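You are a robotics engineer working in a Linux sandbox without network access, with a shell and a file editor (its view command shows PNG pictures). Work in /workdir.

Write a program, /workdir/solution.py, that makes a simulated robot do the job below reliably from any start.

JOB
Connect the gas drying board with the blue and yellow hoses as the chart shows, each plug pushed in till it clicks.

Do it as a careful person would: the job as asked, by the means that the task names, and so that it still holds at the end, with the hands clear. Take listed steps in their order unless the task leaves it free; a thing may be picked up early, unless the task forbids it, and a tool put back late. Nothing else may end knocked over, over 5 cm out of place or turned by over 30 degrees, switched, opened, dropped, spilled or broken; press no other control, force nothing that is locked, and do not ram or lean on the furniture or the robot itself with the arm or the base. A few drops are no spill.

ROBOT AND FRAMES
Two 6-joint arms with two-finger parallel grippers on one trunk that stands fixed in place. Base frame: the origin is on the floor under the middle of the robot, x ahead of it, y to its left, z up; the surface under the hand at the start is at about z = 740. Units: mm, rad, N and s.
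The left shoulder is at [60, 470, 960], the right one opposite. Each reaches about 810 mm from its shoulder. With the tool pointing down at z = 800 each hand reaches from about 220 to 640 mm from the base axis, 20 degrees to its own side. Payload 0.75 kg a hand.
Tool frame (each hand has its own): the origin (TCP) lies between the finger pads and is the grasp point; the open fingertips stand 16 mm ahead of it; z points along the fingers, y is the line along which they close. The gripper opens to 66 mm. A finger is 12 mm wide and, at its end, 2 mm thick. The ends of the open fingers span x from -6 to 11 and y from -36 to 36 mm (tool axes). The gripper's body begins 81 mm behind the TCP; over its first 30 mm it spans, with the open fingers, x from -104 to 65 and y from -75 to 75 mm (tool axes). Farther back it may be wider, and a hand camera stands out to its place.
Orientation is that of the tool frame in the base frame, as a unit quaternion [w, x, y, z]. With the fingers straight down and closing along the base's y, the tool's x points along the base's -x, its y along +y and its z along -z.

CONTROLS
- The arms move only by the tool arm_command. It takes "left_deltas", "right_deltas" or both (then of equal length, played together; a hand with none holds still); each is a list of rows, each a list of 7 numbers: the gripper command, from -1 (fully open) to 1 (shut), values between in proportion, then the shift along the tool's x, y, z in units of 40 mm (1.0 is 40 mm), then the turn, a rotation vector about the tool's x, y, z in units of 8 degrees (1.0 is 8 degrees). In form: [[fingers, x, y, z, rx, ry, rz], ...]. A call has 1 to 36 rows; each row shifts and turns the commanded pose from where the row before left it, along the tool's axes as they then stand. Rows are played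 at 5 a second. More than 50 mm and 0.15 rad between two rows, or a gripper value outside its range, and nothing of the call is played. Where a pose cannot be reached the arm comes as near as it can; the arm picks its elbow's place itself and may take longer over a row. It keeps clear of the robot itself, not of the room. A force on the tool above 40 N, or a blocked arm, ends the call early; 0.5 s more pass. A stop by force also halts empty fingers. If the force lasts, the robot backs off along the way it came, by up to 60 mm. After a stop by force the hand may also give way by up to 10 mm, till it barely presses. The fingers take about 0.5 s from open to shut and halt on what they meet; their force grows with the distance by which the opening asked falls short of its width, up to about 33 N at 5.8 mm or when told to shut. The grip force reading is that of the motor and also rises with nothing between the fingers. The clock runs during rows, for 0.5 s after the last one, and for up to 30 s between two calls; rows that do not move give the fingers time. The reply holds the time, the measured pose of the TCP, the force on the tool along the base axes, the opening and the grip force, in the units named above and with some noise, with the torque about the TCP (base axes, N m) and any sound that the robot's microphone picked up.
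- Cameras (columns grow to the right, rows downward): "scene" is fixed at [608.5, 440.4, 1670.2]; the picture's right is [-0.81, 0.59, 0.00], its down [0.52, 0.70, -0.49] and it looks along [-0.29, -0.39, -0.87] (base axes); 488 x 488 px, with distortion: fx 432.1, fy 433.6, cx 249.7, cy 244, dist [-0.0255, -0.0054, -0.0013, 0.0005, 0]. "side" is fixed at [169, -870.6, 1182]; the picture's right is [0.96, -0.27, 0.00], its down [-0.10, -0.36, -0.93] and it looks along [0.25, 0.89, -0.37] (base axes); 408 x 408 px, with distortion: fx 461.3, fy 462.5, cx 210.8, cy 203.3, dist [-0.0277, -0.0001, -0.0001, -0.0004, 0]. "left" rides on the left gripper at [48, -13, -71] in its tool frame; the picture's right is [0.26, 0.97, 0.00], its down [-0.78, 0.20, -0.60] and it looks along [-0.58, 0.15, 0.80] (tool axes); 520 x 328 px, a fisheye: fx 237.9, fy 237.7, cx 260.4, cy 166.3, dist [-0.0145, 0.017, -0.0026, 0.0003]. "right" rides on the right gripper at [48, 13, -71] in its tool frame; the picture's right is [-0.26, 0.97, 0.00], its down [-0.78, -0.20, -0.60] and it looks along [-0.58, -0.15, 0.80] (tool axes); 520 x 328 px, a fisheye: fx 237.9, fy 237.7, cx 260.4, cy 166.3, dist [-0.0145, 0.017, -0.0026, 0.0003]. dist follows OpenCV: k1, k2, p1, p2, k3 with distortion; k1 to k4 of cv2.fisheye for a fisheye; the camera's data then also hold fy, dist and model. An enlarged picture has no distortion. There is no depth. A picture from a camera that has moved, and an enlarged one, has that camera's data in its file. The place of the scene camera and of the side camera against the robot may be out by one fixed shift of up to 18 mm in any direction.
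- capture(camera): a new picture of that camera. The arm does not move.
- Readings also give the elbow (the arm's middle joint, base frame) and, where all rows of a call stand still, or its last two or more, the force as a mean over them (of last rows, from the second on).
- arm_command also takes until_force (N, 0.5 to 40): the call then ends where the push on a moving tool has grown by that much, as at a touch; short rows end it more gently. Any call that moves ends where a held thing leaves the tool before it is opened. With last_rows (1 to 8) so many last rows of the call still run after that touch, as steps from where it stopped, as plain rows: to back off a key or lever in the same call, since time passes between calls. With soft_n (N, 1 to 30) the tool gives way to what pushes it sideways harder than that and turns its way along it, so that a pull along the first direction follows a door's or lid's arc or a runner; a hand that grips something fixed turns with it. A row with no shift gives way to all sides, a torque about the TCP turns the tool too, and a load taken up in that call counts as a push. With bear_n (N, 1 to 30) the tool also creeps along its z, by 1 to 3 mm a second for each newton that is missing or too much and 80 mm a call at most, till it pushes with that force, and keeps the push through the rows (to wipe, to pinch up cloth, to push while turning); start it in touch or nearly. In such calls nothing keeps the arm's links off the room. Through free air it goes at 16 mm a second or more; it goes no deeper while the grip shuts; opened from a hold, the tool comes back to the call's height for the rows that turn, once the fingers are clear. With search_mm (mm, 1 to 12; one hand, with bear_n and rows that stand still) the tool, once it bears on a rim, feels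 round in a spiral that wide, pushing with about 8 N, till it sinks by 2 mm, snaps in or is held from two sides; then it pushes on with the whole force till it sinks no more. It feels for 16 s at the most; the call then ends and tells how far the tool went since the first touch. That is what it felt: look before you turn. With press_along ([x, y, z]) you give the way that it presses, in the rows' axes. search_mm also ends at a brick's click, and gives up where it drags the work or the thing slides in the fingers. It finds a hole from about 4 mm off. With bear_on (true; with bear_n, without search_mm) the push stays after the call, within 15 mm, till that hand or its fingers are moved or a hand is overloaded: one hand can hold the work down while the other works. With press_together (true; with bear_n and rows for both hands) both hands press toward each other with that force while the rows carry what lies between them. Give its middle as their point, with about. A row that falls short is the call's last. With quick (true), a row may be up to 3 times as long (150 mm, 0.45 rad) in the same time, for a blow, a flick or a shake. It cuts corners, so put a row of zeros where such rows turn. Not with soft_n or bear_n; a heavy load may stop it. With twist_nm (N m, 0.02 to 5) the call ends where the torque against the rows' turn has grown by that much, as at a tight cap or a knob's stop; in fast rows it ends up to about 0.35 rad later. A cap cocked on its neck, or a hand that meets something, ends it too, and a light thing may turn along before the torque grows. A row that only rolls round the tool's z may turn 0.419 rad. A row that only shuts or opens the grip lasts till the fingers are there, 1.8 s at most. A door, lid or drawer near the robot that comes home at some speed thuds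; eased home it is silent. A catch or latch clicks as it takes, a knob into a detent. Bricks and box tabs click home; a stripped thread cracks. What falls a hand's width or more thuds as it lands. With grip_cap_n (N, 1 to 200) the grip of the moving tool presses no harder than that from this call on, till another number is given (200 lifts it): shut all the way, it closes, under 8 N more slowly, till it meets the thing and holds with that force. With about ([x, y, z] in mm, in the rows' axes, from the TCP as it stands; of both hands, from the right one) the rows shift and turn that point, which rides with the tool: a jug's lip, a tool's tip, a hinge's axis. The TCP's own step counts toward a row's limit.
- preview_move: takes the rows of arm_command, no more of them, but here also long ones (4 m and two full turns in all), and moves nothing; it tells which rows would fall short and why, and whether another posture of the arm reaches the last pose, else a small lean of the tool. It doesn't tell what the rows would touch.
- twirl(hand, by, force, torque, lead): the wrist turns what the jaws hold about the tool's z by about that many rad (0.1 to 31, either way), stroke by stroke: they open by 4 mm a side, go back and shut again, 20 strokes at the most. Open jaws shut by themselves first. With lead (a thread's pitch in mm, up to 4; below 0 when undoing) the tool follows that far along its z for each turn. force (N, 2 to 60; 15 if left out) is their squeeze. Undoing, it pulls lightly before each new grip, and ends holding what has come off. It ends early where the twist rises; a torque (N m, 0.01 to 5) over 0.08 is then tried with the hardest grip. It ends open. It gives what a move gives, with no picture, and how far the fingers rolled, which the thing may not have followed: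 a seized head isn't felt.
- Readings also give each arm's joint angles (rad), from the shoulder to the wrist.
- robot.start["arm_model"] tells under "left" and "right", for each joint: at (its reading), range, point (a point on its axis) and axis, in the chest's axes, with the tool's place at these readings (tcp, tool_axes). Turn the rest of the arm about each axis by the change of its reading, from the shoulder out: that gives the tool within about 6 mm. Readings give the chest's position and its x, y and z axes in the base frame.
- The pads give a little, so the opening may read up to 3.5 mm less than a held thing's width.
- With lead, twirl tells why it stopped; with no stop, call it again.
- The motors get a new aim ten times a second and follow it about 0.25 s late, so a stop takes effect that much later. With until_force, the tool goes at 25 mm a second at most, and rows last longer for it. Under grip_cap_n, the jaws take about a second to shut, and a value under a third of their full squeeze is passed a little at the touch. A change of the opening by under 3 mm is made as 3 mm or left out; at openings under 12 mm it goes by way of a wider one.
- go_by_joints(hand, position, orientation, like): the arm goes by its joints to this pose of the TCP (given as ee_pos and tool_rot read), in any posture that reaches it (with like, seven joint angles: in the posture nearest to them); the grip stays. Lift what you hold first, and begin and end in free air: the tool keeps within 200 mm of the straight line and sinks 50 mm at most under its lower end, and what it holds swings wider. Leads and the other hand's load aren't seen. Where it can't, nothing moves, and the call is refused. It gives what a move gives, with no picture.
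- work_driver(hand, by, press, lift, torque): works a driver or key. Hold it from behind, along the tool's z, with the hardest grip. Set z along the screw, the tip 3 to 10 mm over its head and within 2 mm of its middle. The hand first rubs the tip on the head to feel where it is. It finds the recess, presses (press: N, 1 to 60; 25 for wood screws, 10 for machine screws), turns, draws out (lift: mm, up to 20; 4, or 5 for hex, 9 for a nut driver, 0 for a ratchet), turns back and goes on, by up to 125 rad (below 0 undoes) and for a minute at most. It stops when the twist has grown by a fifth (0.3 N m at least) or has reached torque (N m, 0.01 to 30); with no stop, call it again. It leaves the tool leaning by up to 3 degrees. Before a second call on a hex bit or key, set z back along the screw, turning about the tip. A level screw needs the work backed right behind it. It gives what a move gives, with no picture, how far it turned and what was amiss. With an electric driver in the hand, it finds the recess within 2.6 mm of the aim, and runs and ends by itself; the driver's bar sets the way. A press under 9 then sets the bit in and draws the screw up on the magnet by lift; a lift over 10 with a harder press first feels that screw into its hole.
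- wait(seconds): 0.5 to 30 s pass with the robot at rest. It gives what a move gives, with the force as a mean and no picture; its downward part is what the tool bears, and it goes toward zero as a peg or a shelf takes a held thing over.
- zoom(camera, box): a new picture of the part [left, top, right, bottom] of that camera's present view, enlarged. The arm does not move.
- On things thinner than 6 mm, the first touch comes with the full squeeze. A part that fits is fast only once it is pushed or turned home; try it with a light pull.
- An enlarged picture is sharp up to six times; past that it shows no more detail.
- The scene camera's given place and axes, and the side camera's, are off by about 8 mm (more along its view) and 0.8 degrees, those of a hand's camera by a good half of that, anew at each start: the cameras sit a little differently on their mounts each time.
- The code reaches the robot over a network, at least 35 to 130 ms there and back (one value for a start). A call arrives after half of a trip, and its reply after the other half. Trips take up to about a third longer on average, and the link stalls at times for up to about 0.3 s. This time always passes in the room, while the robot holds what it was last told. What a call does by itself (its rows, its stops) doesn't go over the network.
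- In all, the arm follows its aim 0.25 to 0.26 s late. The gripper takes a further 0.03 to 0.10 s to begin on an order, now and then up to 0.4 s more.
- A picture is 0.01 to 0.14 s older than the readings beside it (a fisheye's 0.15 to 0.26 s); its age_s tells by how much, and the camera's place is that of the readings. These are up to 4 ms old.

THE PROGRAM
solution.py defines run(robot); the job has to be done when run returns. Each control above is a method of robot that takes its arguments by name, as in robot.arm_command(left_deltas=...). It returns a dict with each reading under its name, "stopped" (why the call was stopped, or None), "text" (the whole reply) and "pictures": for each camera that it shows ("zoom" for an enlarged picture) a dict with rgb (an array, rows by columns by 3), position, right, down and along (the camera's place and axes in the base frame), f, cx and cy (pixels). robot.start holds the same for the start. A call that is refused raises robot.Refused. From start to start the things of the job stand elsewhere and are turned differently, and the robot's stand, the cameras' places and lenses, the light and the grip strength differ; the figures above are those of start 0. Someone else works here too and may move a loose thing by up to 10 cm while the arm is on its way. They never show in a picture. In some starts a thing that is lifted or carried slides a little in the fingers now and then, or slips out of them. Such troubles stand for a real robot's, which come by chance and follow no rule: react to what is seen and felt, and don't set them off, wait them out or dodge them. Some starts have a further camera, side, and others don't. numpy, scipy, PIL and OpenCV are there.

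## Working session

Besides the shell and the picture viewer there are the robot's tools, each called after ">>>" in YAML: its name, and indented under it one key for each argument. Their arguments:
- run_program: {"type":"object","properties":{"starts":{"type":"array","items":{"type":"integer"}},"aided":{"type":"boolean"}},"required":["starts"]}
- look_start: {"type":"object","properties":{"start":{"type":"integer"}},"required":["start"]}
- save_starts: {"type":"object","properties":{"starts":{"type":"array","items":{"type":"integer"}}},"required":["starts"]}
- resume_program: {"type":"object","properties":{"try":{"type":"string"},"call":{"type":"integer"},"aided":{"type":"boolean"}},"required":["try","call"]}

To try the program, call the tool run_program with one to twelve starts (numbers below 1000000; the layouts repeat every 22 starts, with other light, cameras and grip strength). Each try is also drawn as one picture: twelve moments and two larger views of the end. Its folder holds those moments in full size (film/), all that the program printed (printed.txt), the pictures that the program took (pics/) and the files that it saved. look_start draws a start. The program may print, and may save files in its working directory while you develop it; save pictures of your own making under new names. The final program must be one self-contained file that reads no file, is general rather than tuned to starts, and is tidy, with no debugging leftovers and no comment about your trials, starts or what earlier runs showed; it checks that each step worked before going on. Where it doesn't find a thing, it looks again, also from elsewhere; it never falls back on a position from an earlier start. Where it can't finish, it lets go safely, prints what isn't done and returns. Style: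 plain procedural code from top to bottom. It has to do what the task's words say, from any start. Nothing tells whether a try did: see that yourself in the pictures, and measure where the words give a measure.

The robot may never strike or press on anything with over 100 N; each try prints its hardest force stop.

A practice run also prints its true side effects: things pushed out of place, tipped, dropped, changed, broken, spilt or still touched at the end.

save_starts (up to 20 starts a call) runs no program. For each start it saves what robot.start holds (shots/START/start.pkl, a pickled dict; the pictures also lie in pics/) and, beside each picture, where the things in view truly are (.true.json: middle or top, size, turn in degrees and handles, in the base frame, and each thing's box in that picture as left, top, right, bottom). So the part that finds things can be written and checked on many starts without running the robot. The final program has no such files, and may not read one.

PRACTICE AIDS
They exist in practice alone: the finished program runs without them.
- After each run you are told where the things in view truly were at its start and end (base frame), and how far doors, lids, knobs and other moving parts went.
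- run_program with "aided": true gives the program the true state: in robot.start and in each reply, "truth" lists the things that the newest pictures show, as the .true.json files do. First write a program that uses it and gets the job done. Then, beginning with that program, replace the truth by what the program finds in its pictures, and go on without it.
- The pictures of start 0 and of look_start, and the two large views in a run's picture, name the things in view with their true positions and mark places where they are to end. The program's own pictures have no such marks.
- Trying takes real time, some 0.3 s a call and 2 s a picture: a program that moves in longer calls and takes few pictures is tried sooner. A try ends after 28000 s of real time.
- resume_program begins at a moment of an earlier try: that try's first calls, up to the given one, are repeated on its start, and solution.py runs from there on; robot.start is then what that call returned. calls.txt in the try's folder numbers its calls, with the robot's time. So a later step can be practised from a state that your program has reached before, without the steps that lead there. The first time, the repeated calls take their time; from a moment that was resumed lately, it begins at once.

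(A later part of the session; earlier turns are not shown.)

```bash
cd /workdir && cat src/00_head.py src/10_arm.py src/20_vision.py
```

```text
"""Connect the gas drying board with its seven hoses.

Units are mm, rad and N, in the robot's base frame unless a name says otherwise.
"""

import itertools

import cv2
import numpy as np
from scipy import ndimage
from scipy.optimize import least_squares, nnls
from scipy.spatial.transform import Rotation

HANDS = ("left", "right")
SIDE = {"left": 1, "right": -1}
OTHER = {"left": "right", "right": "left"}
UP = np.array([0.0, 0.0, 1.0])
DEG = np.pi / 180
TABLE_Z = 740.0
JOINTS = [0, 1, 3, 4, 5, 6]
FULL_OPENING = 66.0

ARM = {}
WORLD = {}


# ---------------------------------------------------------------- geometry


def unit(v):
    v = np.asarray(v, float)
    return v / np.maximum(np.linalg.norm(v, axis=-1, keepdims=True), 1e-12)


def turn(rotvec):
    return cv2.Rodrigues(np.asarray(rotvec, float))[0]


def rotvec_of(frame):
    return Rotation.from_matrix(frame).as_rotvec()


def about_z(angle):
    c, s = np.cos(angle), np.sin(angle)
    return np.array([[c, -s, 0], [s, c, 0], [0, 0, 1]])


def about_y(angle):
    c, s = np.cos(angle), np.sin(angle)
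    return np.array([[c, 0, s], [0, 1, 0], [-s, 0, c]])


def heading(azimuth):
    return np.array([np.cos(azimuth), np.sin(azimuth), 0.0])


def azimuth_of(v):
    return np.arctan2(v[1], v[0])


def angle_between(a, b):
    return np.arccos(np.clip(unit(a) @ unit(b), -1, 1))


def tool_frame(azimuth, tilt):
    """Fingers leaning from straight down toward the azimuth; a positive tilt has the camera below."""
    return about_z(azimuth) @ about_y(np.pi - tilt)


# ---------------------------------------------------------------- kinematics


def picture_axes(picture):
    u, _, v = np.linalg.svd(np.array([picture["right"], picture["down"], picture["along"]]).T)
    return u @ v


def read_arms(robot):
    start = robot.start
    for hand in HANDS:
        model = start["arm_model"][hand]
        points, at = np.array(model["point"]), np.array(model["at"])[JOINTS]
        sense = np.sign(model["axis"][0][2])
        upper = points[3] - points[1]
        ARM[hand] = {
            "shoulder": points[1] + np.round(start["chest position"]),
            "sense": sense,
            "upper": np.linalg.norm(upper),
            "crank": np.arctan2(upper @ heading(sense * at[0]), upper[2]) - at[1],
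            "fore": np.linalg.norm(points[5] - points[3]),
            "tool": np.linalg.norm(model["tcp"] - points[5]),
            "limits": np.array(model["range"])[JOINTS],
            "errors": np.zeros(len(ERROR_SPREAD)),
            "command": at,
            "slack": np.zeros(6),
            "grip": -1.0,
            "seatings": [],
        }
        position, frame = forward(hand, at)
        picture = start["pictures"][hand]
        ARM[hand]["mount"] = frame.T @ (picture["position"] - position), frame.T @ picture_axes(picture)
        ARM[hand]["seat"] = ARM[hand]["mount"]
    take_readings(start)
    for hand in HANDS:
        ARM[hand]["lens"] = make_view(hand, start["pictures"][hand])


def chain(hand, q):
    """Elbow, wrist, the forearm's frame and the tool's frame at these joint angles."""
    arm = ARM[hand]
    plane = about_z(arm["sense"] * q[0])
    elbow = arm["shoulder"] + arm["upper"] * (plane @ about_y(q[1] + arm["crank"]))[:, 2]
    fore = plane @ about_y(q[1] + q[2])
    frame = fore @ about_z(arm["sense"] * q[3]) @ about_y(q[4]) @ about_z(arm["sense"] * q[5])
    return elbow, elbow + arm["fore"] * fore[:, 2], fore, frame


def forward(hand, q):
    _, wrist, _, frame = chain(hand, q)
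    return wrist + ARM[hand]["tool"] * frame[:, 2], frame


def arm_angles(hand, wrist):
    """The first three joint angles for this place of the wrist, or None out of reach."""
    arm = ARM[hand]
    reach, upper, fore = wrist - arm["shoulder"], arm["upper"], arm["fore"]
    cosine = (reach @ reach - upper ** 2 - fore ** 2) / (2 * upper * fore)
    if abs(cosine) > 1:
        return None
    bend = np.arccos(cosine)
    lean = np.arctan2(np.hypot(reach[0], reach[1]), reach[2])
    lean -= np.arctan2(fore * np.sin(bend), upper + fore * cosine)
    return np.array([arm["sense"] * azimuth_of(reach), lean - arm["crank"], bend + arm["crank"]])


def inverse(hand, position, frame):
    """Joint angles, with the wrist bent forward, for a pose of the tool, or None out of reach."""
    arm = ARM[hand]
    first = arm_angles(hand, position - arm["tool"] * frame[:, 2])
    if first is None:
        return None
    m = (about_z(arm["sense"] * first[0]) @ about_y(first[1] + first[2])).T @ frame
    q = np.r_[first, arm["sense"] * np.arctan2(m[1, 2], m[0, 2]), np.arccos(np.clip(m[2, 2], -1, 1)),
              arm["sense"] * np.arctan2(m[2, 1], -m[2, 0])]
    inside = (q > arm["limits"][:, 0] + 0.08) & (q < arm["limits"][:, 1] - 0.08)
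    return q if inside.all() else None


# What the readings don't tell: each joint's zero, its sag under gravity, and the camera's seat.
ERROR_SPREAD = np.r_[0.02, 0.012, 0.012, 0.05, 0.03, 0.06, np.full(5, 0.001), np.full(3, 0.7), np.full(3, 0.006)]


def joint_lines(hand, q):
    """Each joint's axis, and a point on it."""
    arm = ARM[hand]
    elbow, wrist, fore, frame = chain(hand, q)
    pitch = (fore @ about_z(arm["sense"] * q[3]))[:, 1]
    axes = [arm["sense"] * UP, fore[:, 1], fore[:, 1], arm["sense"] * fore[:, 2], pitch, arm["sense"] * frame[:, 2]]
    return np.array(axes), np.array([arm["shoulder"], arm["shoulder"], elbow, wrist, wrist, wrist])


def gravity_load(hand, q):
    """Roughly the torque (N m) with which the arm's weight turns each joint."""
    axes, points = joint_lines(hand, q)
    frame = chain(hand, q)[3]
    masses = np.array([(points[1] + points[2]) / 2, (points[2] + points[3]) / 2, points[3] + frame @ HAND_MASS])
    carried = np.array([[0, 0, 0], [8, 7, 10], [0, 7, 10], [0, 0, 10], [0, 0, 10], [0, 0, 10]]) / 1000
    arms = carried @ masses - carried.sum(axis=1)[:, None] * points
    return axes[:, 1] * arms[:, 0] - axes[:, 0] * arms[:, 1]


HAND_MASS = np.array([-12.0, 0, 90])


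def true_angles(hand, q, errors=None):
    errors = ARM[hand]["errors"] if errors is None else errors
    return q + errors[:6] + np.r_[0, errors[6:11]] * gravity_load(hand, q)


def true_mount(hand, errors=None):
    errors = ARM[hand]["errors"] if errors is None else errors
    return compose(ARM[hand]["seat"], nudge(errors[11:17]))


def read_angles(hand, q):
    """What the joints read when they truly stand at q."""
    guess = q
    for _ in range(3):
        guess = guess + q - true_angles(hand, guess)
    return guess


def take_readings(reply):
    WORLD["clicks"] += "snap" in str(reply.get("heard"))
    for hand in HANDS:
        if hand + "_joint angles" in reply:
            q = np.array(reply[hand + "_joint angles"])[JOINTS]
            position, (axes, points) = forward(hand, q)[0], joint_lines(hand, q)
            rounding = np.linalg.pinv(np.cross(axes, position - points).T) @ (reply[hand + "_ee_pos"] - position)
            ARM[hand]["read"] = q + np.clip(rounding, -0.001, 0.001)
            ARM[hand]["width"] = reply[hand + "_width"]
            ARM[hand]["force"] = np.array(reply.get(hand + "_mean force", reply[hand + "_wrist_force"]))
    return reply


def angles_now(hand):
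    return true_angles(hand, ARM[hand]["read"])


def pose_now(hand):
    return forward(hand, angles_now(hand))


# ---------------------------------------------------------------- motion


def rows_along(hand, path):
    """Rows of arm_command that take the commanded pose through these joint readings."""
    position, frame = forward(hand, ARM[hand]["command"])
    rows = []
    for q in path:
        next_position, next_frame = forward(hand, q)
        shift = frame.T @ (next_position - position) / 40
        spin = rotvec_of(frame.T @ next_frame) / (8 * DEG)
        rows.append([ARM[hand]["grip"]] + shift.tolist() + spin.tolist())
        position, frame = next_position, next_frame
    return rows


# A joint follows its command by about this angle, so on turning back it first sticks for twice as much.
STICKING = np.array([4, 13, 7, 6, 5, 6]) / 1000


def reset_command(robot, hand, q):
    """Go to these joint readings by the joints, which makes the commanded pose known again."""
    position, frame = forward(hand, q)
    quaternion = np.roll(Rotation.from_matrix(frame).as_quat(), 1)
    try:
        take_readings(robot.go_by_joints(hand=hand, position=position.tolist(), orientation=quaternion.tolist(),
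                                         like=np.insert(q, 2, 0).tolist()))
    except robot.Refused as refusal:
        note("refused", str(refusal))
    ARM[hand]["command"] = q


def play(robot, paths, rest=1):
    """Play paths of commanded joint angles, of equal length for both hands; tells whether they ran to the end."""
    paths = {hand: list(path) + [path[-1]] * rest for hand, path in paths.items()}
    length = len(next(iter(paths.values())))
    for first in range(0, length, 36):
        parts = {hand: path[first:first + 36] for hand, path in paths.items()}
        reply = take_readings(robot.arm_command(**{hand + "_deltas": rows_along(hand, parts[hand]) for hand in parts}))
        for hand, part in parts.items():
            arm = ARM[hand]
            for q in [arm["read"]] if reply["stopped"] else part:
                arm["slack"], arm["command"] = np.clip(arm["slack"] + q - arm["command"], -STICKING, STICKING), q
        if reply["stopped"]:
            note("STOPPED", reply["stopped"])
            if len(parts) > 1 or "commanded pose is now the measured" not in reply["text"]:
                for hand in parts:
                    reset_command(robot, hand, ARM[hand]["read"])
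            return False
    return True


def between(hand, start, goal, share):
    """Joint angles on the way: the tool's point goes straight and the wrist joints turn evenly."""
    q = start + share * (goal - start)
    position = (1 - share) * forward(hand, start)[0] + share * forward(hand, goal)[0]
    for _ in range(8):
        here, frame = forward(hand, q)
        miss = position - here
        if miss @ miss < 0.01:
            break
        slopes = np.array([forward(hand, q + 1e-4 * np.eye(6)[j])[0] - here for j in range(3)]).T / 1e-4
        q[:3] += np.linalg.solve(slopes.T @ slopes + 400 * np.eye(3), slopes.T @ miss)
    return q


def rows_needed(hand, path, speed):
    """How much longer than one row the largest step of this path is."""
    poses = [forward(hand, q) for q in path]
    shift = max(np.linalg.norm(a[0] - b[0]) for a, b in zip(poses, poses[1:]))
    spin = max(np.linalg.norm(rotvec_of(a[1].T @ b[1])) for a, b in zip(poses, poses[1:]))
    return max(shift / speed, spin / min(0.135, speed / 200), np.abs(np.diff(path, axis=0)).max() / 0.17)


def leg(starts, goals, speed):
    """Paths of equal length from the starts to the goals, easing in and out."""
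    count = 2
    while True:
        even = np.linspace(0, 1, count + 1)
        shares = 0.5 * even + 0.25 * (1 - np.cos(np.pi * even))
        paths = {hand: [between(hand, starts[hand], goals.get(hand, starts[hand]), s) for s in shares]
                 for hand in starts}
        excess = max(rows_needed(hand, path, speed) for hand, path in paths.items())
        if excess <= 1:
            return {hand: path[1:] for hand, path in paths.items()}
        count = int(np.ceil(count * excess))


def go(robot, *waypoints, speed=35, rest=1):
    """Move through waypoints, each a dict of true joint angles by hand."""
    hands = {hand for goals in waypoints for hand in goals}
    paths = {hand: [ARM[hand]["command"]] for hand in hands}
    for goals in waypoints:
        goals = {hand: read_angles(hand, q) for hand, q in goals.items()}
        for hand, path in leg({hand: paths[hand][-1] for hand in hands}, goals, speed).items():
            paths[hand] += path
    return play(robot, {hand: path[1:] for hand, path in paths.items()}, rest)


def set_opening(hand, width):
    ARM[hand]["grip"] = float(1 - 2 * width / FULL_OPENING)


def grip(robot, hand, width):
    set_opening(hand, width)
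    return play(robot, {hand: [ARM[hand]["command"]]}, rest=3)


def jacobian(hand, point):
    """How a point that rides with the tool shifts, and how the tool turns, with each joint."""
    axes, points = joint_lines(hand, angles_now(hand))
    return np.r_[np.cross(axes, point - points).T, axes.T]


def line_up(robot, hand, pose, direction, run_up=15.0):
    """Arrive at a pose with every joint turning the way it has to for going on in this direction."""
    arm = ARM[hand]
    goal, behind = inverse(hand, *pose), inverse(hand, pose[0] - run_up * direction, pose[1])
    if goal is None or behind is None:
        return False
    arm["way"] = np.where(goal < behind, -1, 1)
    arm["sag"] = np.clip(arm["command"] - arm["read"] - arm["slack"], -0.035, 0.035)
    stroke = arm["way"] * np.maximum(np.abs(goal - behind) + STICKING, 3 * STICKING)
    ahead = read_angles(hand, goal) + arm["sag"] + arm["way"] * STICKING
    start = leg({hand: arm["command"]}, {hand: ahead - stroke}, 25)[hand]
    return play(robot, {hand: start + [ahead - share * stroke for share in (1, 0.65, 0.35, 0.12, 0)]})


def fine_step(hand, point, shift, spin, direction, strictness=0.4):
    """Joint steps, none of them backward, that shift a point; it matters less along the direction."""
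    weights = np.zeros((6, 6))
    weights[:3, :3] = np.eye(3) - (1 - strictness) * np.outer(direction, direction)
    weights[3:, 3:] = 25 * np.eye(3)
    slopes = weights @ jacobian(hand, point) * ARM[hand]["way"]
    return ARM[hand]["way"] * nnls(np.r_[slopes, 6 * np.eye(6)], np.r_[weights @ np.r_[shift, spin], np.zeros(6)])[0]


def sideways(shift, direction):
    return np.linalg.norm(shift - (shift @ direction) * direction)


def step_on(robot, hand, step, rows, rest=1):
    """Add a step to the commanded joint angles, in more than so many rows."""
    count = int(max(rows, np.abs(step).max() / 0.04)) + 1
    return play(robot, {hand: ARM[hand]["command"] + np.outer(np.arange(1, count + 1) / count, step)}, rest)


# A force against the tool's way that is more than the joints' friction.
BLOCKED = 19.0


def steer(robot, hand, point, goal, frame, direction, tolerance):
    """Bring a point of the tool to a goal a little way on in the direction; gives how far aside it ends."""
    fresh_starts = 2
    for attempt in range(9):
        tool = pose_now(hand)
        here = apply(tool, point)
        shift = goal - here
        aside, ahead = sideways(shift, direction), shift @ direction
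        if attempt == 8 or (aside < tolerance and ahead < 1.5):
            break
        step = fine_step(hand, here, shift, rotvec_of(frame @ tool[1].T), direction)
        left_over = sideways(shift - jacobian(hand, here)[:3] @ step, direction)
        if left_over > 1.6 * tolerance and fresh_starts and (ahead < 7 or left_over > 2.5):
            fresh_starts -= 1
            note("fresh start", shift, left_over)
            moved_on = line_up(robot, hand, (goal - 5 * direction - frame @ point, frame), direction, 8)
        elif ahead < -1 or np.abs(step).max() < 4e-4:
            break
        else:
            moved_on = step_on(robot, hand, 0.85 * step, np.linalg.norm(shift) / 5)
        if not moved_on or ARM[hand]["force"] @ direction < -BLOCKED:
            note("blocked", ARM[hand]["force"])
            return np.inf
    return aside


def advance(robot, hand, point, direction, distance):
    """Go on straight in the direction; the soft joints give way to what the tool meets."""
    step = fine_step(hand, apply(pose_now(hand), point), distance * direction, np.zeros(3), direction, 1)
    return step_on(robot, hand, step, distance / 2.5, rest=3)


# ---------------------------------------------------------------- pictures


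def compose(*poses):
    position, frame = poses[0]
    for shift, spin in poses[1:]:
        position, frame = position + frame @ shift, frame @ spin
    return position, frame


def invert(pose):
    return -pose[1].T @ pose[0], pose[1].T


def apply(pose, points):
    return points @ pose[1].T + pose[0]


def nudge(change):
    """The pose for a shift (first three) and a small turn (last three)."""
    return np.asarray(change[:3], float), turn(change[3:6])


def make_view(hand, picture):
    rgb = picture["rgb"].astype(np.float32)
    smooth = cv2.GaussianBlur(rgb, (0, 0), 0.8)
    slopes = [cv2.Sobel(smooth, cv2.CV_32F, dx, 1 - dx, ksize=3) / 8 for dx in (1, 0)]
    tool = compose((picture["position"], picture_axes(picture)), invert(ARM[hand]["mount"]))
    return {
        "hand": hand,
        "rgb": rgb,
        "slopes": slopes,
        "level": cv2.GaussianBlur(rgb, (0, 0), 2) + 24,
        "focal": np.array([picture["f"], picture.get("fy", picture["f"])]),
        "centre": np.array([picture["cx"], picture["cy"]]),
        "fisheye": picture["dist"] if picture.get("model") == "fisheye" else None,
        "read": ARM[hand]["read"],
        "finer": compose(invert(forward(hand, ARM[hand]["read"])), tool),
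    }


def tool_of(view, errors=None):
    """Where the tool truly stood when the picture was taken."""
    return compose(forward(view["hand"], true_angles(view["hand"], view["read"], errors)), view["finer"])


def camera_of(view, errors=None):
    return compose(tool_of(view, errors), true_mount(view["hand"], errors))


def project(view, points):
    """Pixels of points that are given in the camera's axes."""
    flat = points[..., :2] / np.maximum(points[..., 2:], 1e-3)
    if view["fisheye"] is not None:
        across = np.maximum(np.linalg.norm(points[..., :2], axis=-1, keepdims=True), 1e-9)
        angle = np.arctan2(across, points[..., 2:])
        flat = points[..., :2] / across * angle * np.polyval(np.r_[1, view["fisheye"]][::-1], angle ** 2)
    return flat * view["focal"] + view["centre"]


def in_picture(view, pixels, margin=2):
    height, width = view["rgb"].shape[:2]
    return ((pixels > margin) & (pixels < np.array([width, height]) - 1 - margin)).all(axis=-1)


def sample(image, pixels):
    """Values of the image at a two-dimensional array of pixels."""
    return cv2.remap(image, np.clip(pixels, -10, 10000).astype(np.float32), None, cv2.INTER_LINEAR)


def ramp(value, low, high):
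    return np.clip((value - low) / (high - low), 0, 1)


def tints(rgb):
    """Red and blue against green, as logarithms."""
    level = np.log(rgb + 12)
    return level[..., 0] - level[..., 1], level[..., 2] - level[..., 1]


def look(robot, hand, point=None, half_angle=None):
    """A picture from the hand's camera: the whole view, or enlarged round a point in the camera's axes."""
    if point is None:
        return make_view(hand, robot.capture(camera=hand)["pictures"][hand])
    lens = ARM[hand]["lens"]
    middle, half = project(lens, point), half_angle * lens["focal"][0]
    size = np.array(lens["rgb"].shape[1::-1])
    middle = np.clip(middle, [half, 8], size - [half, 8])
    down = min(half, middle[1], size[1] - middle[1])
    box = np.r_[middle - [half, down], middle + [half, down]].round().astype(int)
    return make_view(hand, robot.zoom(camera=hand, box=box.tolist())["pictures"]["zoom"])


# ---------------------------------------------------------------- fitting outlines to pictures


def stroke(start, end, step):
    """Points along a straight edge, each with the edge's direction."""
    start, end = np.asarray(start, float), np.asarray(end, float)
    count = max(1, int(np.linalg.norm(end - start) / step))
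    shares = (np.arange(count)[:, None] + 0.5) / count
    return np.c_[start + shares * (end - start), np.tile(unit(end - start), (count, 1))]


def circle(height, radius, step):
    angles = np.linspace(0, 2 * np.pi, max(10, int(2 * np.pi * radius / step)), endpoint=False)
    c, s = np.cos(angles), np.sin(angles)
    return np.c_[radius * c, radius * s, height + 0 * c, -s, c, 0 * c]


def turned_outline(profile, rims, eye, step):
    """Edges seen from the eye of a round thing: its profile and its rims are (height, radius) pairs."""
    edges = [circle(height, radius, step) for height, radius in rims]
    for (z0, r0), (z1, r1) in zip(profile, profile[1:]):
        cosine = (r0 + (r1 - r0) / max(z1 - z0, 1e-6) * (eye[2] - z0)) / np.hypot(eye[0], eye[1])
        if z1 - z0 > 0.8 and abs(cosine) < 1:
            for side in (-1, 1):
                out = heading(azimuth_of(eye) + side * np.arccos(cosine))
                edges.append(stroke(r0 * out + z0 * UP, r1 * out + z1 * UP, step))
    edges = np.vstack(edges)
    probes = edges[:, None, :3] + unit(eye - edges[:, :3])[:, None] * np.array([1, 2, 4, 7, 11, 16])[:, None]
    heights, radii = np.array(profile).T
    inside = np.hypot(probes[..., 0], probes[..., 1]) < np.interp(probes[..., 2], heights, radii, 0, 0) - 0.2
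    return edges[~inside.any(axis=1)]


def block_outline(low, high, rounding, eye, step):
    """The outline of a block with rounded edges against what lies behind it, without its foot."""
    ends = np.array([low, high], float) + np.array([[rounding], [-rounding]])
    edges = [np.zeros((0, 6))]
    for along, i, j in itertools.product(range(3), (0, 1), (0, 1)):
        a, b = [axis for axis in range(3) if axis != along]
        facing = [(eye[axis] - ends[k, axis]) * (2 * k - 1) > rounding for axis, k in ((a, i), (b, j))]
        if facing[0] == facing[1] or (b == 2 and j == 0):
            continue
        pair = ends.copy()
        pair[:, a], pair[:, b] = ends[i, a], ends[j, b]
        out = unit(np.cross(np.eye(3)[along], eye - pair[0]))
        out *= np.sign(out[a] * (2 * i - 1) + out[b] * (2 * j - 1))
        edges.append(stroke(pair[0] + rounding * out, pair[1] + rounding * out, step))
    return np.vstack(edges)


def moved(edges, pose):
    return np.c_[apply(pose, edges[:, :3]), edges[:, 3:6] @ pose[1].T]


def edge_pixels(view, edges):
    """Pixels of edge points in the camera's axes, and the directions across the edges there."""
    pixels = project(view, edges[:, :3])
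    along = unit(project(view, edges[:, :3] + 0.1 * edges[:, 3:6]) - pixels)
    return pixels, np.c_[-along[:, 1], along[:, 0]]


def edge_strength(view, pixels, normals):
    """From 0 to 1: how clear an edge runs across these normals at these pixels, and its steepness."""
    gx, gy = [sample(slope, pixels) for slope in view["slopes"]]
    gain = 1 / np.square(np.maximum(sample(view["level"], pixels), 24))
    across = np.square(gx * normals[..., :1] + gy * normals[..., 1:])
    contrast = np.sqrt((across * gain).sum(axis=-1))
    agreement = np.square(contrast) / (((gx * gx + gy * gy) * gain).sum(axis=-1) + 1e-9)
    return agreement ** 4 * contrast / (contrast + 0.05), np.sqrt(across.sum(axis=-1))


def find_edges(view, pixels, normals, reach):
    """For each point the offset along its normal of the likeliest edge, and how clear that is."""
    offsets = np.arange(-np.ceil(2 * reach) - 1, np.ceil(2 * reach) + 2) / 2
    places = pixels[:, None] + offsets[:, None] * normals[:, None]
    clear, steep = edge_strength(view, places, normals[:, None])
    peak = (steep[:, 1:-1] >= steep[:, :-2]) & (steep[:, 1:-1] > steep[:, 2:])
    merit = peak * clear[:, 1:-1] * steep[:, 1:-1] ** 0.4 * np.exp(-np.square(offsets[1:-1] / reach))
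    rows, best = np.arange(len(pixels)), merit.argmax(axis=1) + 1
    before, at, after = steep[rows, best - 1], steep[rows, best], steep[rows, best + 1]
    finer = 0.25 * (after - before) / np.maximum(2 * at - before - after, 1e-6)
    return offsets[best] + np.clip(finer, -0.5, 0.5), clear[rows, best] * (merit.max(axis=1) > 0)


def fit_outline(views, outline, place, spread, reaches, start=None):
    """Fit the unknowns x of place(view, x), a thing's pose in the camera, to the edges in the views.

    Gives x, the information that the pictures hold on it, and the share of the outline that was found.
    """
    x = np.zeros(len(spread)) if start is None else np.array(start, float)
    prior, steps = np.diag(1 / np.square(spread)), np.diag(spread) * 1e-3
    for reach in reaches:
        slopes, offsets, clear = [], [], []
        for view in views:
            pose = place(view, x)
            edges = outline(view, invert(pose)[0])
            pixels, normals = edge_pixels(view, moved(edges, pose))
            seen = in_picture(view, pixels, reach) & (apply(pose, edges[:, :3])[:, 2] > 20)
            if not seen.any():
                continue
            points, pixels, normals = edges[seen, :3], pixels[seen], normals[seen]
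            shifts = [project(view, apply(place(view, x + step), points)) - pixels for step in steps]
            slopes.append((np.array(shifts) * normals).sum(axis=-1).T / np.diag(steps))
            offset, strength = find_edges(view, pixels, normals, reach)
            offsets.append(offset)
            clear.append(strength)
        if not slopes:
            return x, 0 * prior, 0.0
        slopes, offsets, clear = np.vstack(slopes), np.concatenate(offsets), np.concatenate(clear)
        change = np.zeros(len(x))
        for scale in reach * np.array([1.0, 0.6, 0.4, 0.3, 0.3]):
            near = 1 / np.square(1 + np.square((offsets - slopes @ change) / (1.5 * scale)))
            weighted = slopes.T * (clear * near / (4 + scale ** 2))
            change = np.linalg.solve(weighted @ slopes + prior, weighted @ offsets - prior @ x)
        x = x + change
    return x, weighted @ slopes, float(np.mean((clear > 0.25) & (np.abs(offsets - slopes @ change) < 0.5 * reach)))


def best_shift(view, edges, reach):
    """The shift in pixels that lays these edges, in the camera's axes, best on the picture, and its score."""
    pixels, normals = edge_pixels(view, edges)
    seen = in_picture(view, pixels, -reach / 2) & (edges[:, 2] > 20)
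    if seen.sum() < 8:
        return np.zeros(2), 0.0
    line = np.arange(-reach, reach + 0.1, 1.5)
    shifts = np.array(list(itertools.product(line, line)))
    clear = edge_strength(view, pixels[seen][:, None] + shifts, normals[seen][:, None])[0].mean(axis=0)
    best = np.argmax(clear * (1 - 0.15 * np.square(shifts / reach).sum(axis=1)))
    return shifts[best], float(clear[best])
```

```bash
cd /workdir && cat src/30_board.py src/35_calib.py src/40_plug.py src/50_room.py src/60_survey.py
```

```text
# ---------------------------------------------------------------- the board

# Board axes: x toward the chart, y to the left, z up from the table, origin between the front sockets.
FRONT_TOP, REAR_TOP, REAR_ROW = 49.3, 104.1, 90.0
MODULES = {
    "AIR": ((0.0, 135.0, FRONT_TOP), ("A", "B")),
    "METER": ((0.0, 45.0, FRONT_TOP), ("IN", "OUT")),
    "FILTER": ((0.0, -45.0, FRONT_TOP), ("IN", "OUT")),
    "OUTLET": ((0.0, -135.0, FRONT_TOP), ("OVEN", "CELL")),
    "SILICA": ((REAR_ROW, 100.0, REAR_TOP), ("IN", "OUT")),
    "CARBON": ((REAR_ROW, 0.0, REAR_TOP), ("IN", "OUT")),
    "SIEVE": ((REAR_ROW, -100.0, REAR_TOP), ("IN", "OUT")),
}
SOCKETS = {name + " " + port: np.array(top) + [0, side * 17.0, 0]
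           for name, (top, ports) in MODULES.items() for port, side in zip(ports, (1, -1))}
RING = [(-8.3, 9.15), (-0.85, 9.15)]
RING_RIMS = [RING[1], (0.2, 3.42)]
TOWER = [(9.0, 27.6), (19.6, 27.6), (19.6, 23.05), (80.0, 23.05)]


def module_block(name):
    """The low and the high corner of a module's block."""
    x, y, z = MODULES[name][0]
    return np.array([[x - 39.9, y - 32.85, 9.0 if z < REAR_TOP else 80.0], [x + 15.7, y + 32.85, z - 8.3]])


def module_outline(name, eye):
    top, ports = MODULES[name]
    step = max(0.8, np.linalg.norm(eye - top) / 130)
    edges = [block_outline(*module_block(name), 2.8, eye, 2.5 * step)]
    if eye[2] > top[2] + 5:
        for socket in (SOCKETS[name + " " + port] for port in ports):
            edges.append(moved(turned_outline(RING, RING_RIMS, eye - socket, step), (socket, np.eye(3))))
    if top[2] == REAR_TOP and eye[2] < REAR_TOP + 30:
        foot = np.array([top[0] - 12.2, top[1], 0])
        edges.append(moved(turned_outline(TOWER, TOWER[0:3:2], eye - foot, 3 * step), (foot, np.eye(3))))
    return np.vstack(edges)


def board_outline(view, eye):
    return np.vstack([module_outline(name, eye) for name in MODULES])


def top_view(view, height, xs, ys):
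    """The picture laid flat on a level plane: rows along the base's x, columns along its y."""
    grid = np.stack(np.broadcast_arrays(xs[:, None], ys[None, :], height), axis=-1)
    return sample(view["rgb"], project(view, apply(invert(camera_of(view)), grid)))


def board_guesses(view):
    """Poses of the board at which the front modules' colours lie in their row, nearest to the robot first."""
    xs, ys = np.arange(220.0, 720, 3), np.arange(-420.0, 480, 3)
    red, blue = tints(top_view(view, TABLE_Z + FRONT_TOP - 8, xs, ys))
    colours = {
        "AIR": ramp(red, 0.6, 1.0) * ramp(blue, -0.5, -0.25),
        "METER": ramp(-red, 0.1, 0.3) * ramp(blue, -0.35, -0.2) * ramp(-blue, -0.3, -0.1),
        "FILTER": ramp(red, 0.1, 0.25) * ramp(blue, 0.1, 0.3),
        "OUTLET": ramp(-red, 0.1, 0.3) * ramp(-blue, 0.2, 0.35),
    }
    colours = {name: cv2.GaussianBlur(map_.astype(np.float32), (0, 0), 5) for name, map_ in colours.items()}
    yaws, scores = np.arange(-45, 46, 2) * DEG, []
    for yaw in yaws:
        shifts = {name: about_z(yaw) @ (np.array(MODULES[name][0]) + [-14, 0, 0]) / 3 for name in colours}
        parts = [ndimage.shift(colours[name], -shifts[name][:2], order=1) for name in colours]
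        scores.append(np.prod(np.array(parts) + 0.01, axis=0) ** 0.25)
    scores = np.array(scores)
    peaks = np.argwhere((scores == ndimage.maximum_filter(scores, (len(yaws), 25, 25))) & (scores > 0.15))
    return [(np.array([xs[i], ys[j], TABLE_Z]), about_z(yaws[k])) for k, i, j in sorted(peaks, key=lambda p: p[1])]


def match_modules(view, guess, spread, slack):
    """The nudge in the camera's axes that best agrees with where each module, taken by itself, is seen."""
    x = np.zeros(6)
    for reach_mm in (slack, max(0.35 * slack, 1.5)):
        pose = compose(nudge(x), guess)
        points, found, weights = [], [], []
        for name, (top, _) in MODULES.items():
            middle = apply(pose, np.array(top))
            if middle[2] > 30 and in_picture(view, project(view, middle), -20):
                reach = np.clip(reach_mm * view["focal"][0] / np.linalg.norm(middle), 3, 45)
                shift, score = best_shift(view, moved(module_outline(name, invert(pose)[0]), pose), reach)
                points.append(top)
                found.append(project(view, middle) + shift)
                weights.append(ramp(score, 0.15, 0.4))
        if not points:
            break

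        def misses(x):
            pixels = project(view, apply(compose(nudge(x), guess), np.array(points)))
            return np.r_[((pixels - found) * np.array(weights)[:, None]).ravel() / 1.5, x / spread]

        for scale in (10, 2):
            x = least_squares(misses, x, x_scale=spread, loss="cauchy", f_scale=scale).x
    return x


def fit_board(view, board, slack, lean):
    """The board's pose in the camera, where the camera may be out by slack (mm) and lean (rad).

    Gives that pose, the information on a nudge of it, and the share of the outline that was found.
    """
    guess, spread = compose(invert(camera_of(view)), board), np.repeat([slack, lean], 3)
    x, information, share = fit_outline([view], board_outline, lambda _, x: compose(nudge(x), guess), spread,
                                        (4, 3, 2.5, 2), match_modules(view, guess, spread, slack))
    return compose(nudge(x), guess), information, share


# ---------------------------------------------------------------- calibrating the arms on the board


def board_at(place):
    return np.array([place[0], place[1], TABLE_Z]), about_z(place[2])


def sighting_miss(sighting, errors, place):
    shift, spin = compose(invert(camera_of(sighting, errors)), board_at(place), invert(sighting["board"]))
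    return np.r_[shift, rotvec_of(spin)]


def calibrate(view, pose, information):
    """Add a sighting of the board, and fit both arms' errors and the board's place to all sightings."""
    hand, count = view["hand"], len(ERROR_SPREAD)
    spread = np.r_[ERROR_SPREAD, ERROR_SPREAD, 100, 100, 1]
    own = {"left": slice(0, count), "right": slice(count, -3)}
    x = np.r_[ARM["left"]["errors"], ARM["right"]["errors"], WORLD["place"]]
    noise = np.linalg.inv(information + np.diag(np.repeat([1e-4, 1.0], 3))) + np.diag(np.repeat([0.6, 0.003], 3) ** 2)
    new = {"hand": hand, "read": view["read"], "finer": view["finer"], "board": pose,
           "trust": np.linalg.cholesky(np.linalg.inv(noise)).T}
    WORLD["sightings"].append(new)

    def miss(sighting, x):
        return sighting["trust"] @ sighting_miss(sighting, x[own[sighting["hand"]]], x[-3:])

    new["slopes"] = np.array([miss(new, x + step) - miss(new, x) for step in np.diag(spread) * 1e-4]).T * 1e4
    slopes = np.vstack([sighting["slopes"] for sighting in WORLD["sightings"]])
    prior = np.r_[np.ones(2 * count), np.zeros(3)]
    for scale in (100, 6, 4):
        misses = np.array([miss(sighting, x) for sighting in WORLD["sightings"]])
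        weighted = slopes.T * np.repeat(1 / np.hypot(1, np.linalg.norm(misses, axis=1) / scale), 6)
        x = x - spread * np.linalg.solve(weighted @ slopes + np.diag(prior), weighted @ misses.ravel() + prior * x / spread)
    ARM["left"]["errors"], ARM["right"]["errors"], WORLD["place"] = x[own["left"]], x[own["right"]], x[-3:]
    WORLD["board"] = board_at(x[-3:])


FINGER = np.array([[-10.8, 2.5, -10.0], [-1.7, -0.1, 15.1], [8.2, 0.4, 16.8], [12.9, 13.8, -10.0]])


def seat_camera(view):
    """Learn where the camera sits on its hand from the outline of the open fingers."""
    hand = view["hand"]
    corners = [(FINGER + [0, ARM[hand]["width"] / 2, 0]) * [1, side, 1] for side in (1, -1)]
    edges = np.vstack([stroke(a, b, 1.0)[1:-1] for finger in corners for a, b in zip(finger, finger[1:])])
    guess = invert(ARM[hand]["mount"])
    shifts = np.array(list(itertools.product(range(-11, 12), range(-11, 12), range(-10, 11, 2))))
    pixels = project(view, apply(guess, edges[:, :3])[:, None] + shifts)
    normals = edge_pixels(view, moved(edges, guess))[1][:, None]
    dark = np.log(sample(view["level"], pixels).sum(axis=-1) + 1)
    outward = np.repeat([-1, 1], len(edges) // 2)[:, None, None] * normals
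    step = np.log(sample(view["level"], pixels + 3 * outward).sum(axis=-1) + 1) - dark
    start = shifts[np.argmax((edge_strength(view, pixels, normals)[0] * (step > 0)).mean(axis=0))]
    x, _, share = fit_outline([view], lambda *_: edges, lambda _, x: compose(nudge(x), guess),
                              np.repeat([6.0, 0.012], 3), (5, 4, 3, 2, 2), np.r_[start, 0, 0, 0])
    if share > 0.6:
        ARM[hand]["seatings"].append(x)
        ARM[hand]["seat"] = invert(compose(nudge(np.median(ARM[hand]["seatings"], axis=0)), guess))
    note("seat", hand, x, share)


def sight_board(view):
    """Measure the board in a picture and learn from it; gives its pose in the camera, or None."""
    count = sum(sighting["hand"] == view["hand"] for sighting in WORLD["sightings"])
    slack, lean = (28, 0.05) if count < 2 else (14, 0.025) if count < 4 else (6, 0.012)
    pose, information, share = fit_board(view, WORLD["board"], slack, lean)
    if share < 0.35:
        return None
    calibrate(view, pose, information)
    return pose


# ---------------------------------------------------------------- plugs

# Plug axes: origin in the middle of the coloured body, z from the nose toward the hose.
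PLUG = [(-26.05, 1.75), (-24.05, 3.0), (-13.05, 3.0), (-13.05, 5.9), (-12.0, 6.93), (12.0, 6.93), (13.05, 5.9),
        (13.05, 4.45), (23.05, 2.9)]
PLUG_RIMS = [PLUG[k] for k in (0, 3, 5, 6, 8)]
TIP = np.array([0, 0, -26.0])
PLUG_RADIUS = 7.0
# Places along and across a plug, and how much its colour there speaks for it.
PLUG_PATTERN = np.array(
    [(a, b, 1 / 15) for a in (-11, -5.5, 0, 5.5, 11) for b in (-4.5, 0, 4.5)]
    + [(a, b, -0.08) for a in (-9, 0, 9) for b in (-10, 10)]
    + [(a, b, -0.08) for a in (-18.5, 18.5) for b in (-5.5, 5.5)]
    + [(a, 0, -0.06) for a in (-20, -24, -31)]
    + [(a, 0, 0.05) for a in (27, 30, 33)])
BRASS_PATTERN = np.array([(a, 0, 0.08) for a in (17, 20)] + [(a, 0, -0.06) for a in (-18, -21, -24)])


def frame_along(axis, across):
    """The frame with this z axis and its x axis nearest to the direction across."""
    z = unit(axis)
    y = unit(np.cross(z, across))
    return np.array([np.cross(y, z), y, z]).T


def colour_map(rgb, colour):
    red, blue = tints(rgb)
    if colour == "blue":
        return ramp(blue - red, 0.3, 0.6) * ramp(blue, 0.05, 0.2) * ramp(-red, 0.05, 0.2)
    if colour == "brass":
        return ramp(-blue, 0.35, 0.6) * ramp(red, 0.05, 0.15)
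    return ramp(-blue, 0.6, 1.0) * ramp(-red, -0.55, -0.4)


def plug_outline(view, eye):
    return turned_outline(PLUG, PLUG_RIMS, eye, 0.7)


def value_at(view, image, points):
    """Values of a map of the picture at points that are given in the camera's axes."""
    pixels = project(view, points)
    return ndimage.map_coordinates(image, [pixels[..., 1], pixels[..., 0]], order=1)


def plug_scores(view, colour, middles, axes):
    """For each axis and each middle, how much the picture looks as if a plug were there."""
    to_camera = invert(camera_of(view))
    seen, scores = apply(to_camera, middles)[:, None], np.zeros((len(axes), len(middles)))
    for image, spots in ((colour_map(view["rgb"], colour), PLUG_PATTERN),
                         (colour_map(view["rgb"], "brass"), BRASS_PATTERN)):
        for row, axis in zip(scores, axes @ to_camera[1].T):
            row += value_at(view, image, seen + spots[:, :1] * axis + spots[:, 1:2] * unit(np.cross(axis, seen))) @ spots[:, 2]
    return scores


def plug_guesses(view, colour, middles, axes, least):
    """Of all these middles and axes, the pairs at which a plug seems to be, the likeliest first."""
    seen = apply(invert(camera_of(view)), middles)
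    coloured = value_at(view, colour_map(view["rgb"], colour), seen) > 0.3
    middles, seen = middles[coloured], seen[coloured]
    scores = plug_scores(view, colour, middles, axes)
    scores, best, rays, guesses = scores.max(axis=0), scores.argmax(axis=0), unit(seen), []
    while len(scores) and scores.max() > least and len(guesses) < 12:
        k = scores.argmax()
        guesses.append((middles[k], axes[best[k]], scores[k]))
        scores[np.linalg.norm(rays - rays[k], axis=1) * np.linalg.norm(seen[k]) < 12] = 0
    return guesses


def fit_plug(views, plug, spread, reaches):
    """Fit a plug's pose to pictures; spread tells how far it may shift along its axes and turn about its x and y."""
    seen = {id(view): compose(invert(camera_of(view)), plug) for view in views}
    x, _, share = fit_outline(views, plug_outline, lambda view, x: compose(seen[id(view)], nudge(np.r_[x, 0])),
                              np.array(spread, float), reaches)
    return compose(plug, nudge(np.r_[x, 0])), share


def plugs_on_table(view, colour, around, extent):
    """Poses of the plugs of this colour that lie within the extent of a place, each with its x axis up."""
    xs, ys = [np.arange(around[k] - extent[k], around[k] + extent[k], 1.5) for k in (0, 1)]
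    middles = np.stack(np.broadcast_arrays(xs[:, None], ys, TABLE_Z + PLUG_RADIUS), axis=-1).reshape(-1, 3)
    axes = np.array([heading(angle * DEG) for angle in range(0, 360, 10)])
    plugs = []
    for middle, axis, score in plug_guesses(view, colour, middles, axes, 0.75):
        scale = view["focal"][0] / np.linalg.norm(middle - camera_of(view)[0])
        reaches = np.geomspace(max(2.5 * scale, 2.5), 2, 4)
        plug, share = fit_plug([view], (middle, frame_along(axis, UP)), (1.5, 3, 3, 0.15, 0.03), reaches)
        plugs.append((plug, score, share))
    return plugs


def fallen_plugs(views, colour):
    """Poses of the plugs of this colour that lie loose on or before the board, from pictures from several sides."""
    grid = np.mgrid[-170:130:3, -200:201:3, 7:125:3].reshape(3, -1).T
    for socket in WORLD["plugged"]:
        grid = grid[np.linalg.norm(grid - SOCKETS[socket] - 13 * UP, axis=1) > 17]
    middles = apply(WORLD["board"], grid)
    votes = [value_at(view, cv2.erode(colour_map(view["rgb"], colour), np.ones((5, 5))),
                      apply(invert(camera_of(view)), middles)) for view in views]
    middles = middles[np.mean(votes, axis=0) > 0.55]
    axes = np.array([about_z(azimuth) @ about_y(tilt)[:, 2] for tilt in np.arange(10, 180, 20) * DEG
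                     for azimuth in np.arange(0, 2 * np.pi, 0.35 / np.sin(tilt))])
    scores = np.mean([np.maximum(plug_scores(view, colour, middles, axes), 0) for view in views], axis=0)
    scores, best, plugs = scores.max(axis=0), scores.argmax(axis=0), []
    while len(scores) and scores.max() > 0.5:
        k = scores.argmax()
        plug, share = fit_plug(views, (middles[k], frame_along(axes[best[k]], UP)), (3, 3, 3, 0.2, 0.2), (5, 4, 3, 2, 2))
        note("fallen", apply(invert(WORLD["board"]), plug[0]), plug[0], plug[1][:, 2], scores[k], share)
        if share > 0.3:
            plugs.append(plug)
        scores[np.linalg.norm(middles - middles[k], axis=1) < 20] = 0
    return plugs


# ---------------------------------------------------------------- keeping clear

# Balls (x, y, z, radius) that fill the gripper, in tool axes.
GRIPPER = np.array([
    (0, 0, -28, 20), (0, -16, -52, 26), (0, 16, -52, 26),
    (0, -58, -84, 22), (0, -22, -84, 24), (0, 22, -84, 24), (0, 58, -84, 22),
    (54, -13, -84, 15), (54, 13, -84, 15), (-50, 0, -105, 24), (-90, 0, -108, 30),
    (0, 0, -125, 40), (0, 0, -165, 38)], float)


def arm_balls(hand, q):
    elbow, wrist, _, frame = chain(hand, q)
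    gripper = wrist + (GRIPPER[:, :3] + [0, 0, ARM[hand]["tool"]]) @ frame.T
    links = np.r_[np.linspace(wrist, elbow, 6), np.linspace(elbow, ARM[hand]["shoulder"], 5)[1:]]
    return np.r_[gripper, links], np.r_[GRIPPER[:, 3], np.full(len(links), 36.0)]


def obstacles():
    """Low and high corners, in board axes, of the modules, the plugs that are in, and the chart."""
    boxes = [module_block(name) * [[1, 1, 0], [1, 1, 1]] for name in MODULES]
    boxes += [SOCKETS[name] + [[-8, -8, -10], [8, 8, 42 if name in WORLD["plugged"] else 0]] for name in SOCKETS]
    return np.array(boxes + [[[170 + 0.3 * z, -150, z], [400, 150, z + 115]] for z in (0, 115, 230)])


def room_left(hand, q):
    """The least distance from the gripper's body and the arm to the table and the things on it."""
    centres, radii = arm_balls(hand, q)
    points, boxes = apply(invert(WORLD["board"]), centres)[:, None], obstacles()
    gaps = np.linalg.norm(np.maximum(np.maximum(boxes[:, 0] - points, points - boxes[:, 1]), 0), axis=-1)
    return np.min(np.minimum(gaps.min(axis=1), centres[:, 2] - TABLE_Z) - radii)


def room_between(angles):
    """The least distance between the two arms at these joint angles."""
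    (a, a_radii), (b, b_radii) = [arm_balls(hand, angles[hand]) for hand in HANDS]
    return np.min(np.linalg.norm(a[:, None] - b, axis=-1) - a_radii[:, None] - b_radii)


def posture(hand, position, frame):
    """Joint angles for a pose that keeps the arm well away from its singular postures, or None."""
    q = inverse(hand, np.asarray(position, float), frame)
    if q is None or q[4] < 0.3 or q[2] - ARM[hand]["crank"] < 0.45 or abs(q[3]) > 2.3:
        return None
    return q


def parked(hand):
    return inverse(hand, np.array([340.0, SIDE[hand] * 380, 1050]), tool_frame(0, 0))


def reach(hand, position, frame):
    """Joint angles at or near a pose on the way, drawn in and pointed down as far as need be."""
    inward, downward = unit((ARM[hand]["shoulder"] - position) * [1, 1, 0]), np.cross(frame[:, 2], -UP)
    changes = itertools.product(range(-100, 300, 10), np.linspace(0, 1, 11))
    for pull, dip in sorted(changes, key=lambda change: abs(change[0]) + 150 * change[1]):
        q = posture(hand, position + pull * inward, turn(dip * downward) @ frame)
        if q is not None:
            return q
    return angles_now(hand)


def raised(hand, height):
    """Joint angles with the hand straight over where it is, at least this high above the table."""
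    position, frame = pose_now(hand)
    return reach(hand, np.r_[position[:2], max(position[2], TABLE_Z + height)], frame)


def park(robot, hand):
    """Take a hand up and out to its own side."""
    if np.abs(angles_now(hand) - parked(hand)).max() > 0.1:
        go(robot, {hand: raised(hand, 250)}, {hand: parked(hand)})
        if np.abs(ARM[hand]["command"] - ARM[hand]["read"]).max() > 0.06:
            note("adrift", hand, ARM[hand]["command"] - ARM[hand]["read"])
            reset_command(robot, hand, ARM[hand]["command"])


def aimed(hand, target, frame, distance):
    """Joint angles at which the camera sees the target from this distance, just ahead of the fingertips."""
    sight = ARM[hand]["mount"][0] + distance * np.array([-0.19, SIDE[hand] * 0.05, 0.98])
    return posture(hand, target - frame @ sight, frame)


def look_at(robot, hand, point, half_angle):
    """An enlarged picture round a point of the base frame."""
    camera = compose(pose_now(hand), true_mount(hand))
    return look(robot, hand, apply(invert(camera), point), half_angle)


# ---------------------------------------------------------------- the survey


def find_board(robot):
    """Look for the board from above, from one place after another."""
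    for hand, x, y in (("left", 370, 70), ("left", 310, 30), ("right", 340, -90), ("left", 430, 150)):
        above = inverse(hand, np.array([x, y, 1060.0]), tool_frame(0, 0))
        park(robot, OTHER[hand])
        go(robot, {hand: above})
        view = look(robot, hand)
        seat_camera(view)
        for guess in board_guesses(view):
            WORLD["board"], WORLD["place"] = guess, np.r_[guess[0][:2], azimuth_of(guess[1][:, 0])]
            if sight_board(view) is not None:
                return True
    return False


def calibrate_arm(robot, hand):
    """Look at the board from several sides; tells whether it was seen often enough."""
    side, seen = SIDE[hand], 0
    park(robot, OTHER[hand])
    for azimuth, tilt, roll, distance in ((30, 20, 0, 350), (75, 15, 0, 300), (50, 40, 25, 260), (15, 45, 0, 270),
                                          (-15, 25, 0, 280), (-60, -15, 0, 300), (45, 25, -25, 300), (60, 30, 0, 350)):
        frame = tool_frame(-side * azimuth * DEG, tilt * DEG) @ about_z(side * roll * DEG)
        options = [aimed(hand, apply(WORLD["board"], np.array([30.0, side * y, 70])), frame, distance)
                   for y in (30, 80, 130, 180)]
        options = [q for q in options if q is not None and room_left(hand, q) > 40]
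        if options and seen < 6:
            go(robot, {hand: options[0]})
            view = look(robot, hand)
            seat_camera(view)
            seen += sight_board(view) is not None
    return seen >= 3


def off_the_board(point):
    x, y, _ = apply(invert(WORLD["board"]), point)
    return x < -55 or abs(y) > (180 if x < 130 else 150)


def look_over_hoses(robot, hand, colour, ahead, aside):
    """The plugs of this colour that lie round a place on this hand's side of the board."""
    side = SIDE[hand]
    middle = WORLD["board"][0] + [ahead, side * aside, 0]
    options = [aimed(hand, middle - [back, 0, 0], tool_frame(side * 90 * DEG, -10 * DEG), 330)
               for back in (0, 40, -40, 80, 120, 160)]
    options = [q for q in options if q is not None]
    if not options:
        return []
    go(robot, {hand: raised(hand, 200)})
    set_opening(hand, FULL_OPENING)
    go(robot, {hand: options[0]})
    plugs = plugs_on_table(look_at(robot, hand, middle, 0.72), colour, middle, (290, 170))
    note("plugs", hand, colour, *[np.r_[plug[0][:2], azimuth_of(plug[1][:, 2]) / DEG, score, share] for plug, score, share in plugs])
    return [plug for plug, _, _ in plugs if off_the_board(plug[0])]
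```

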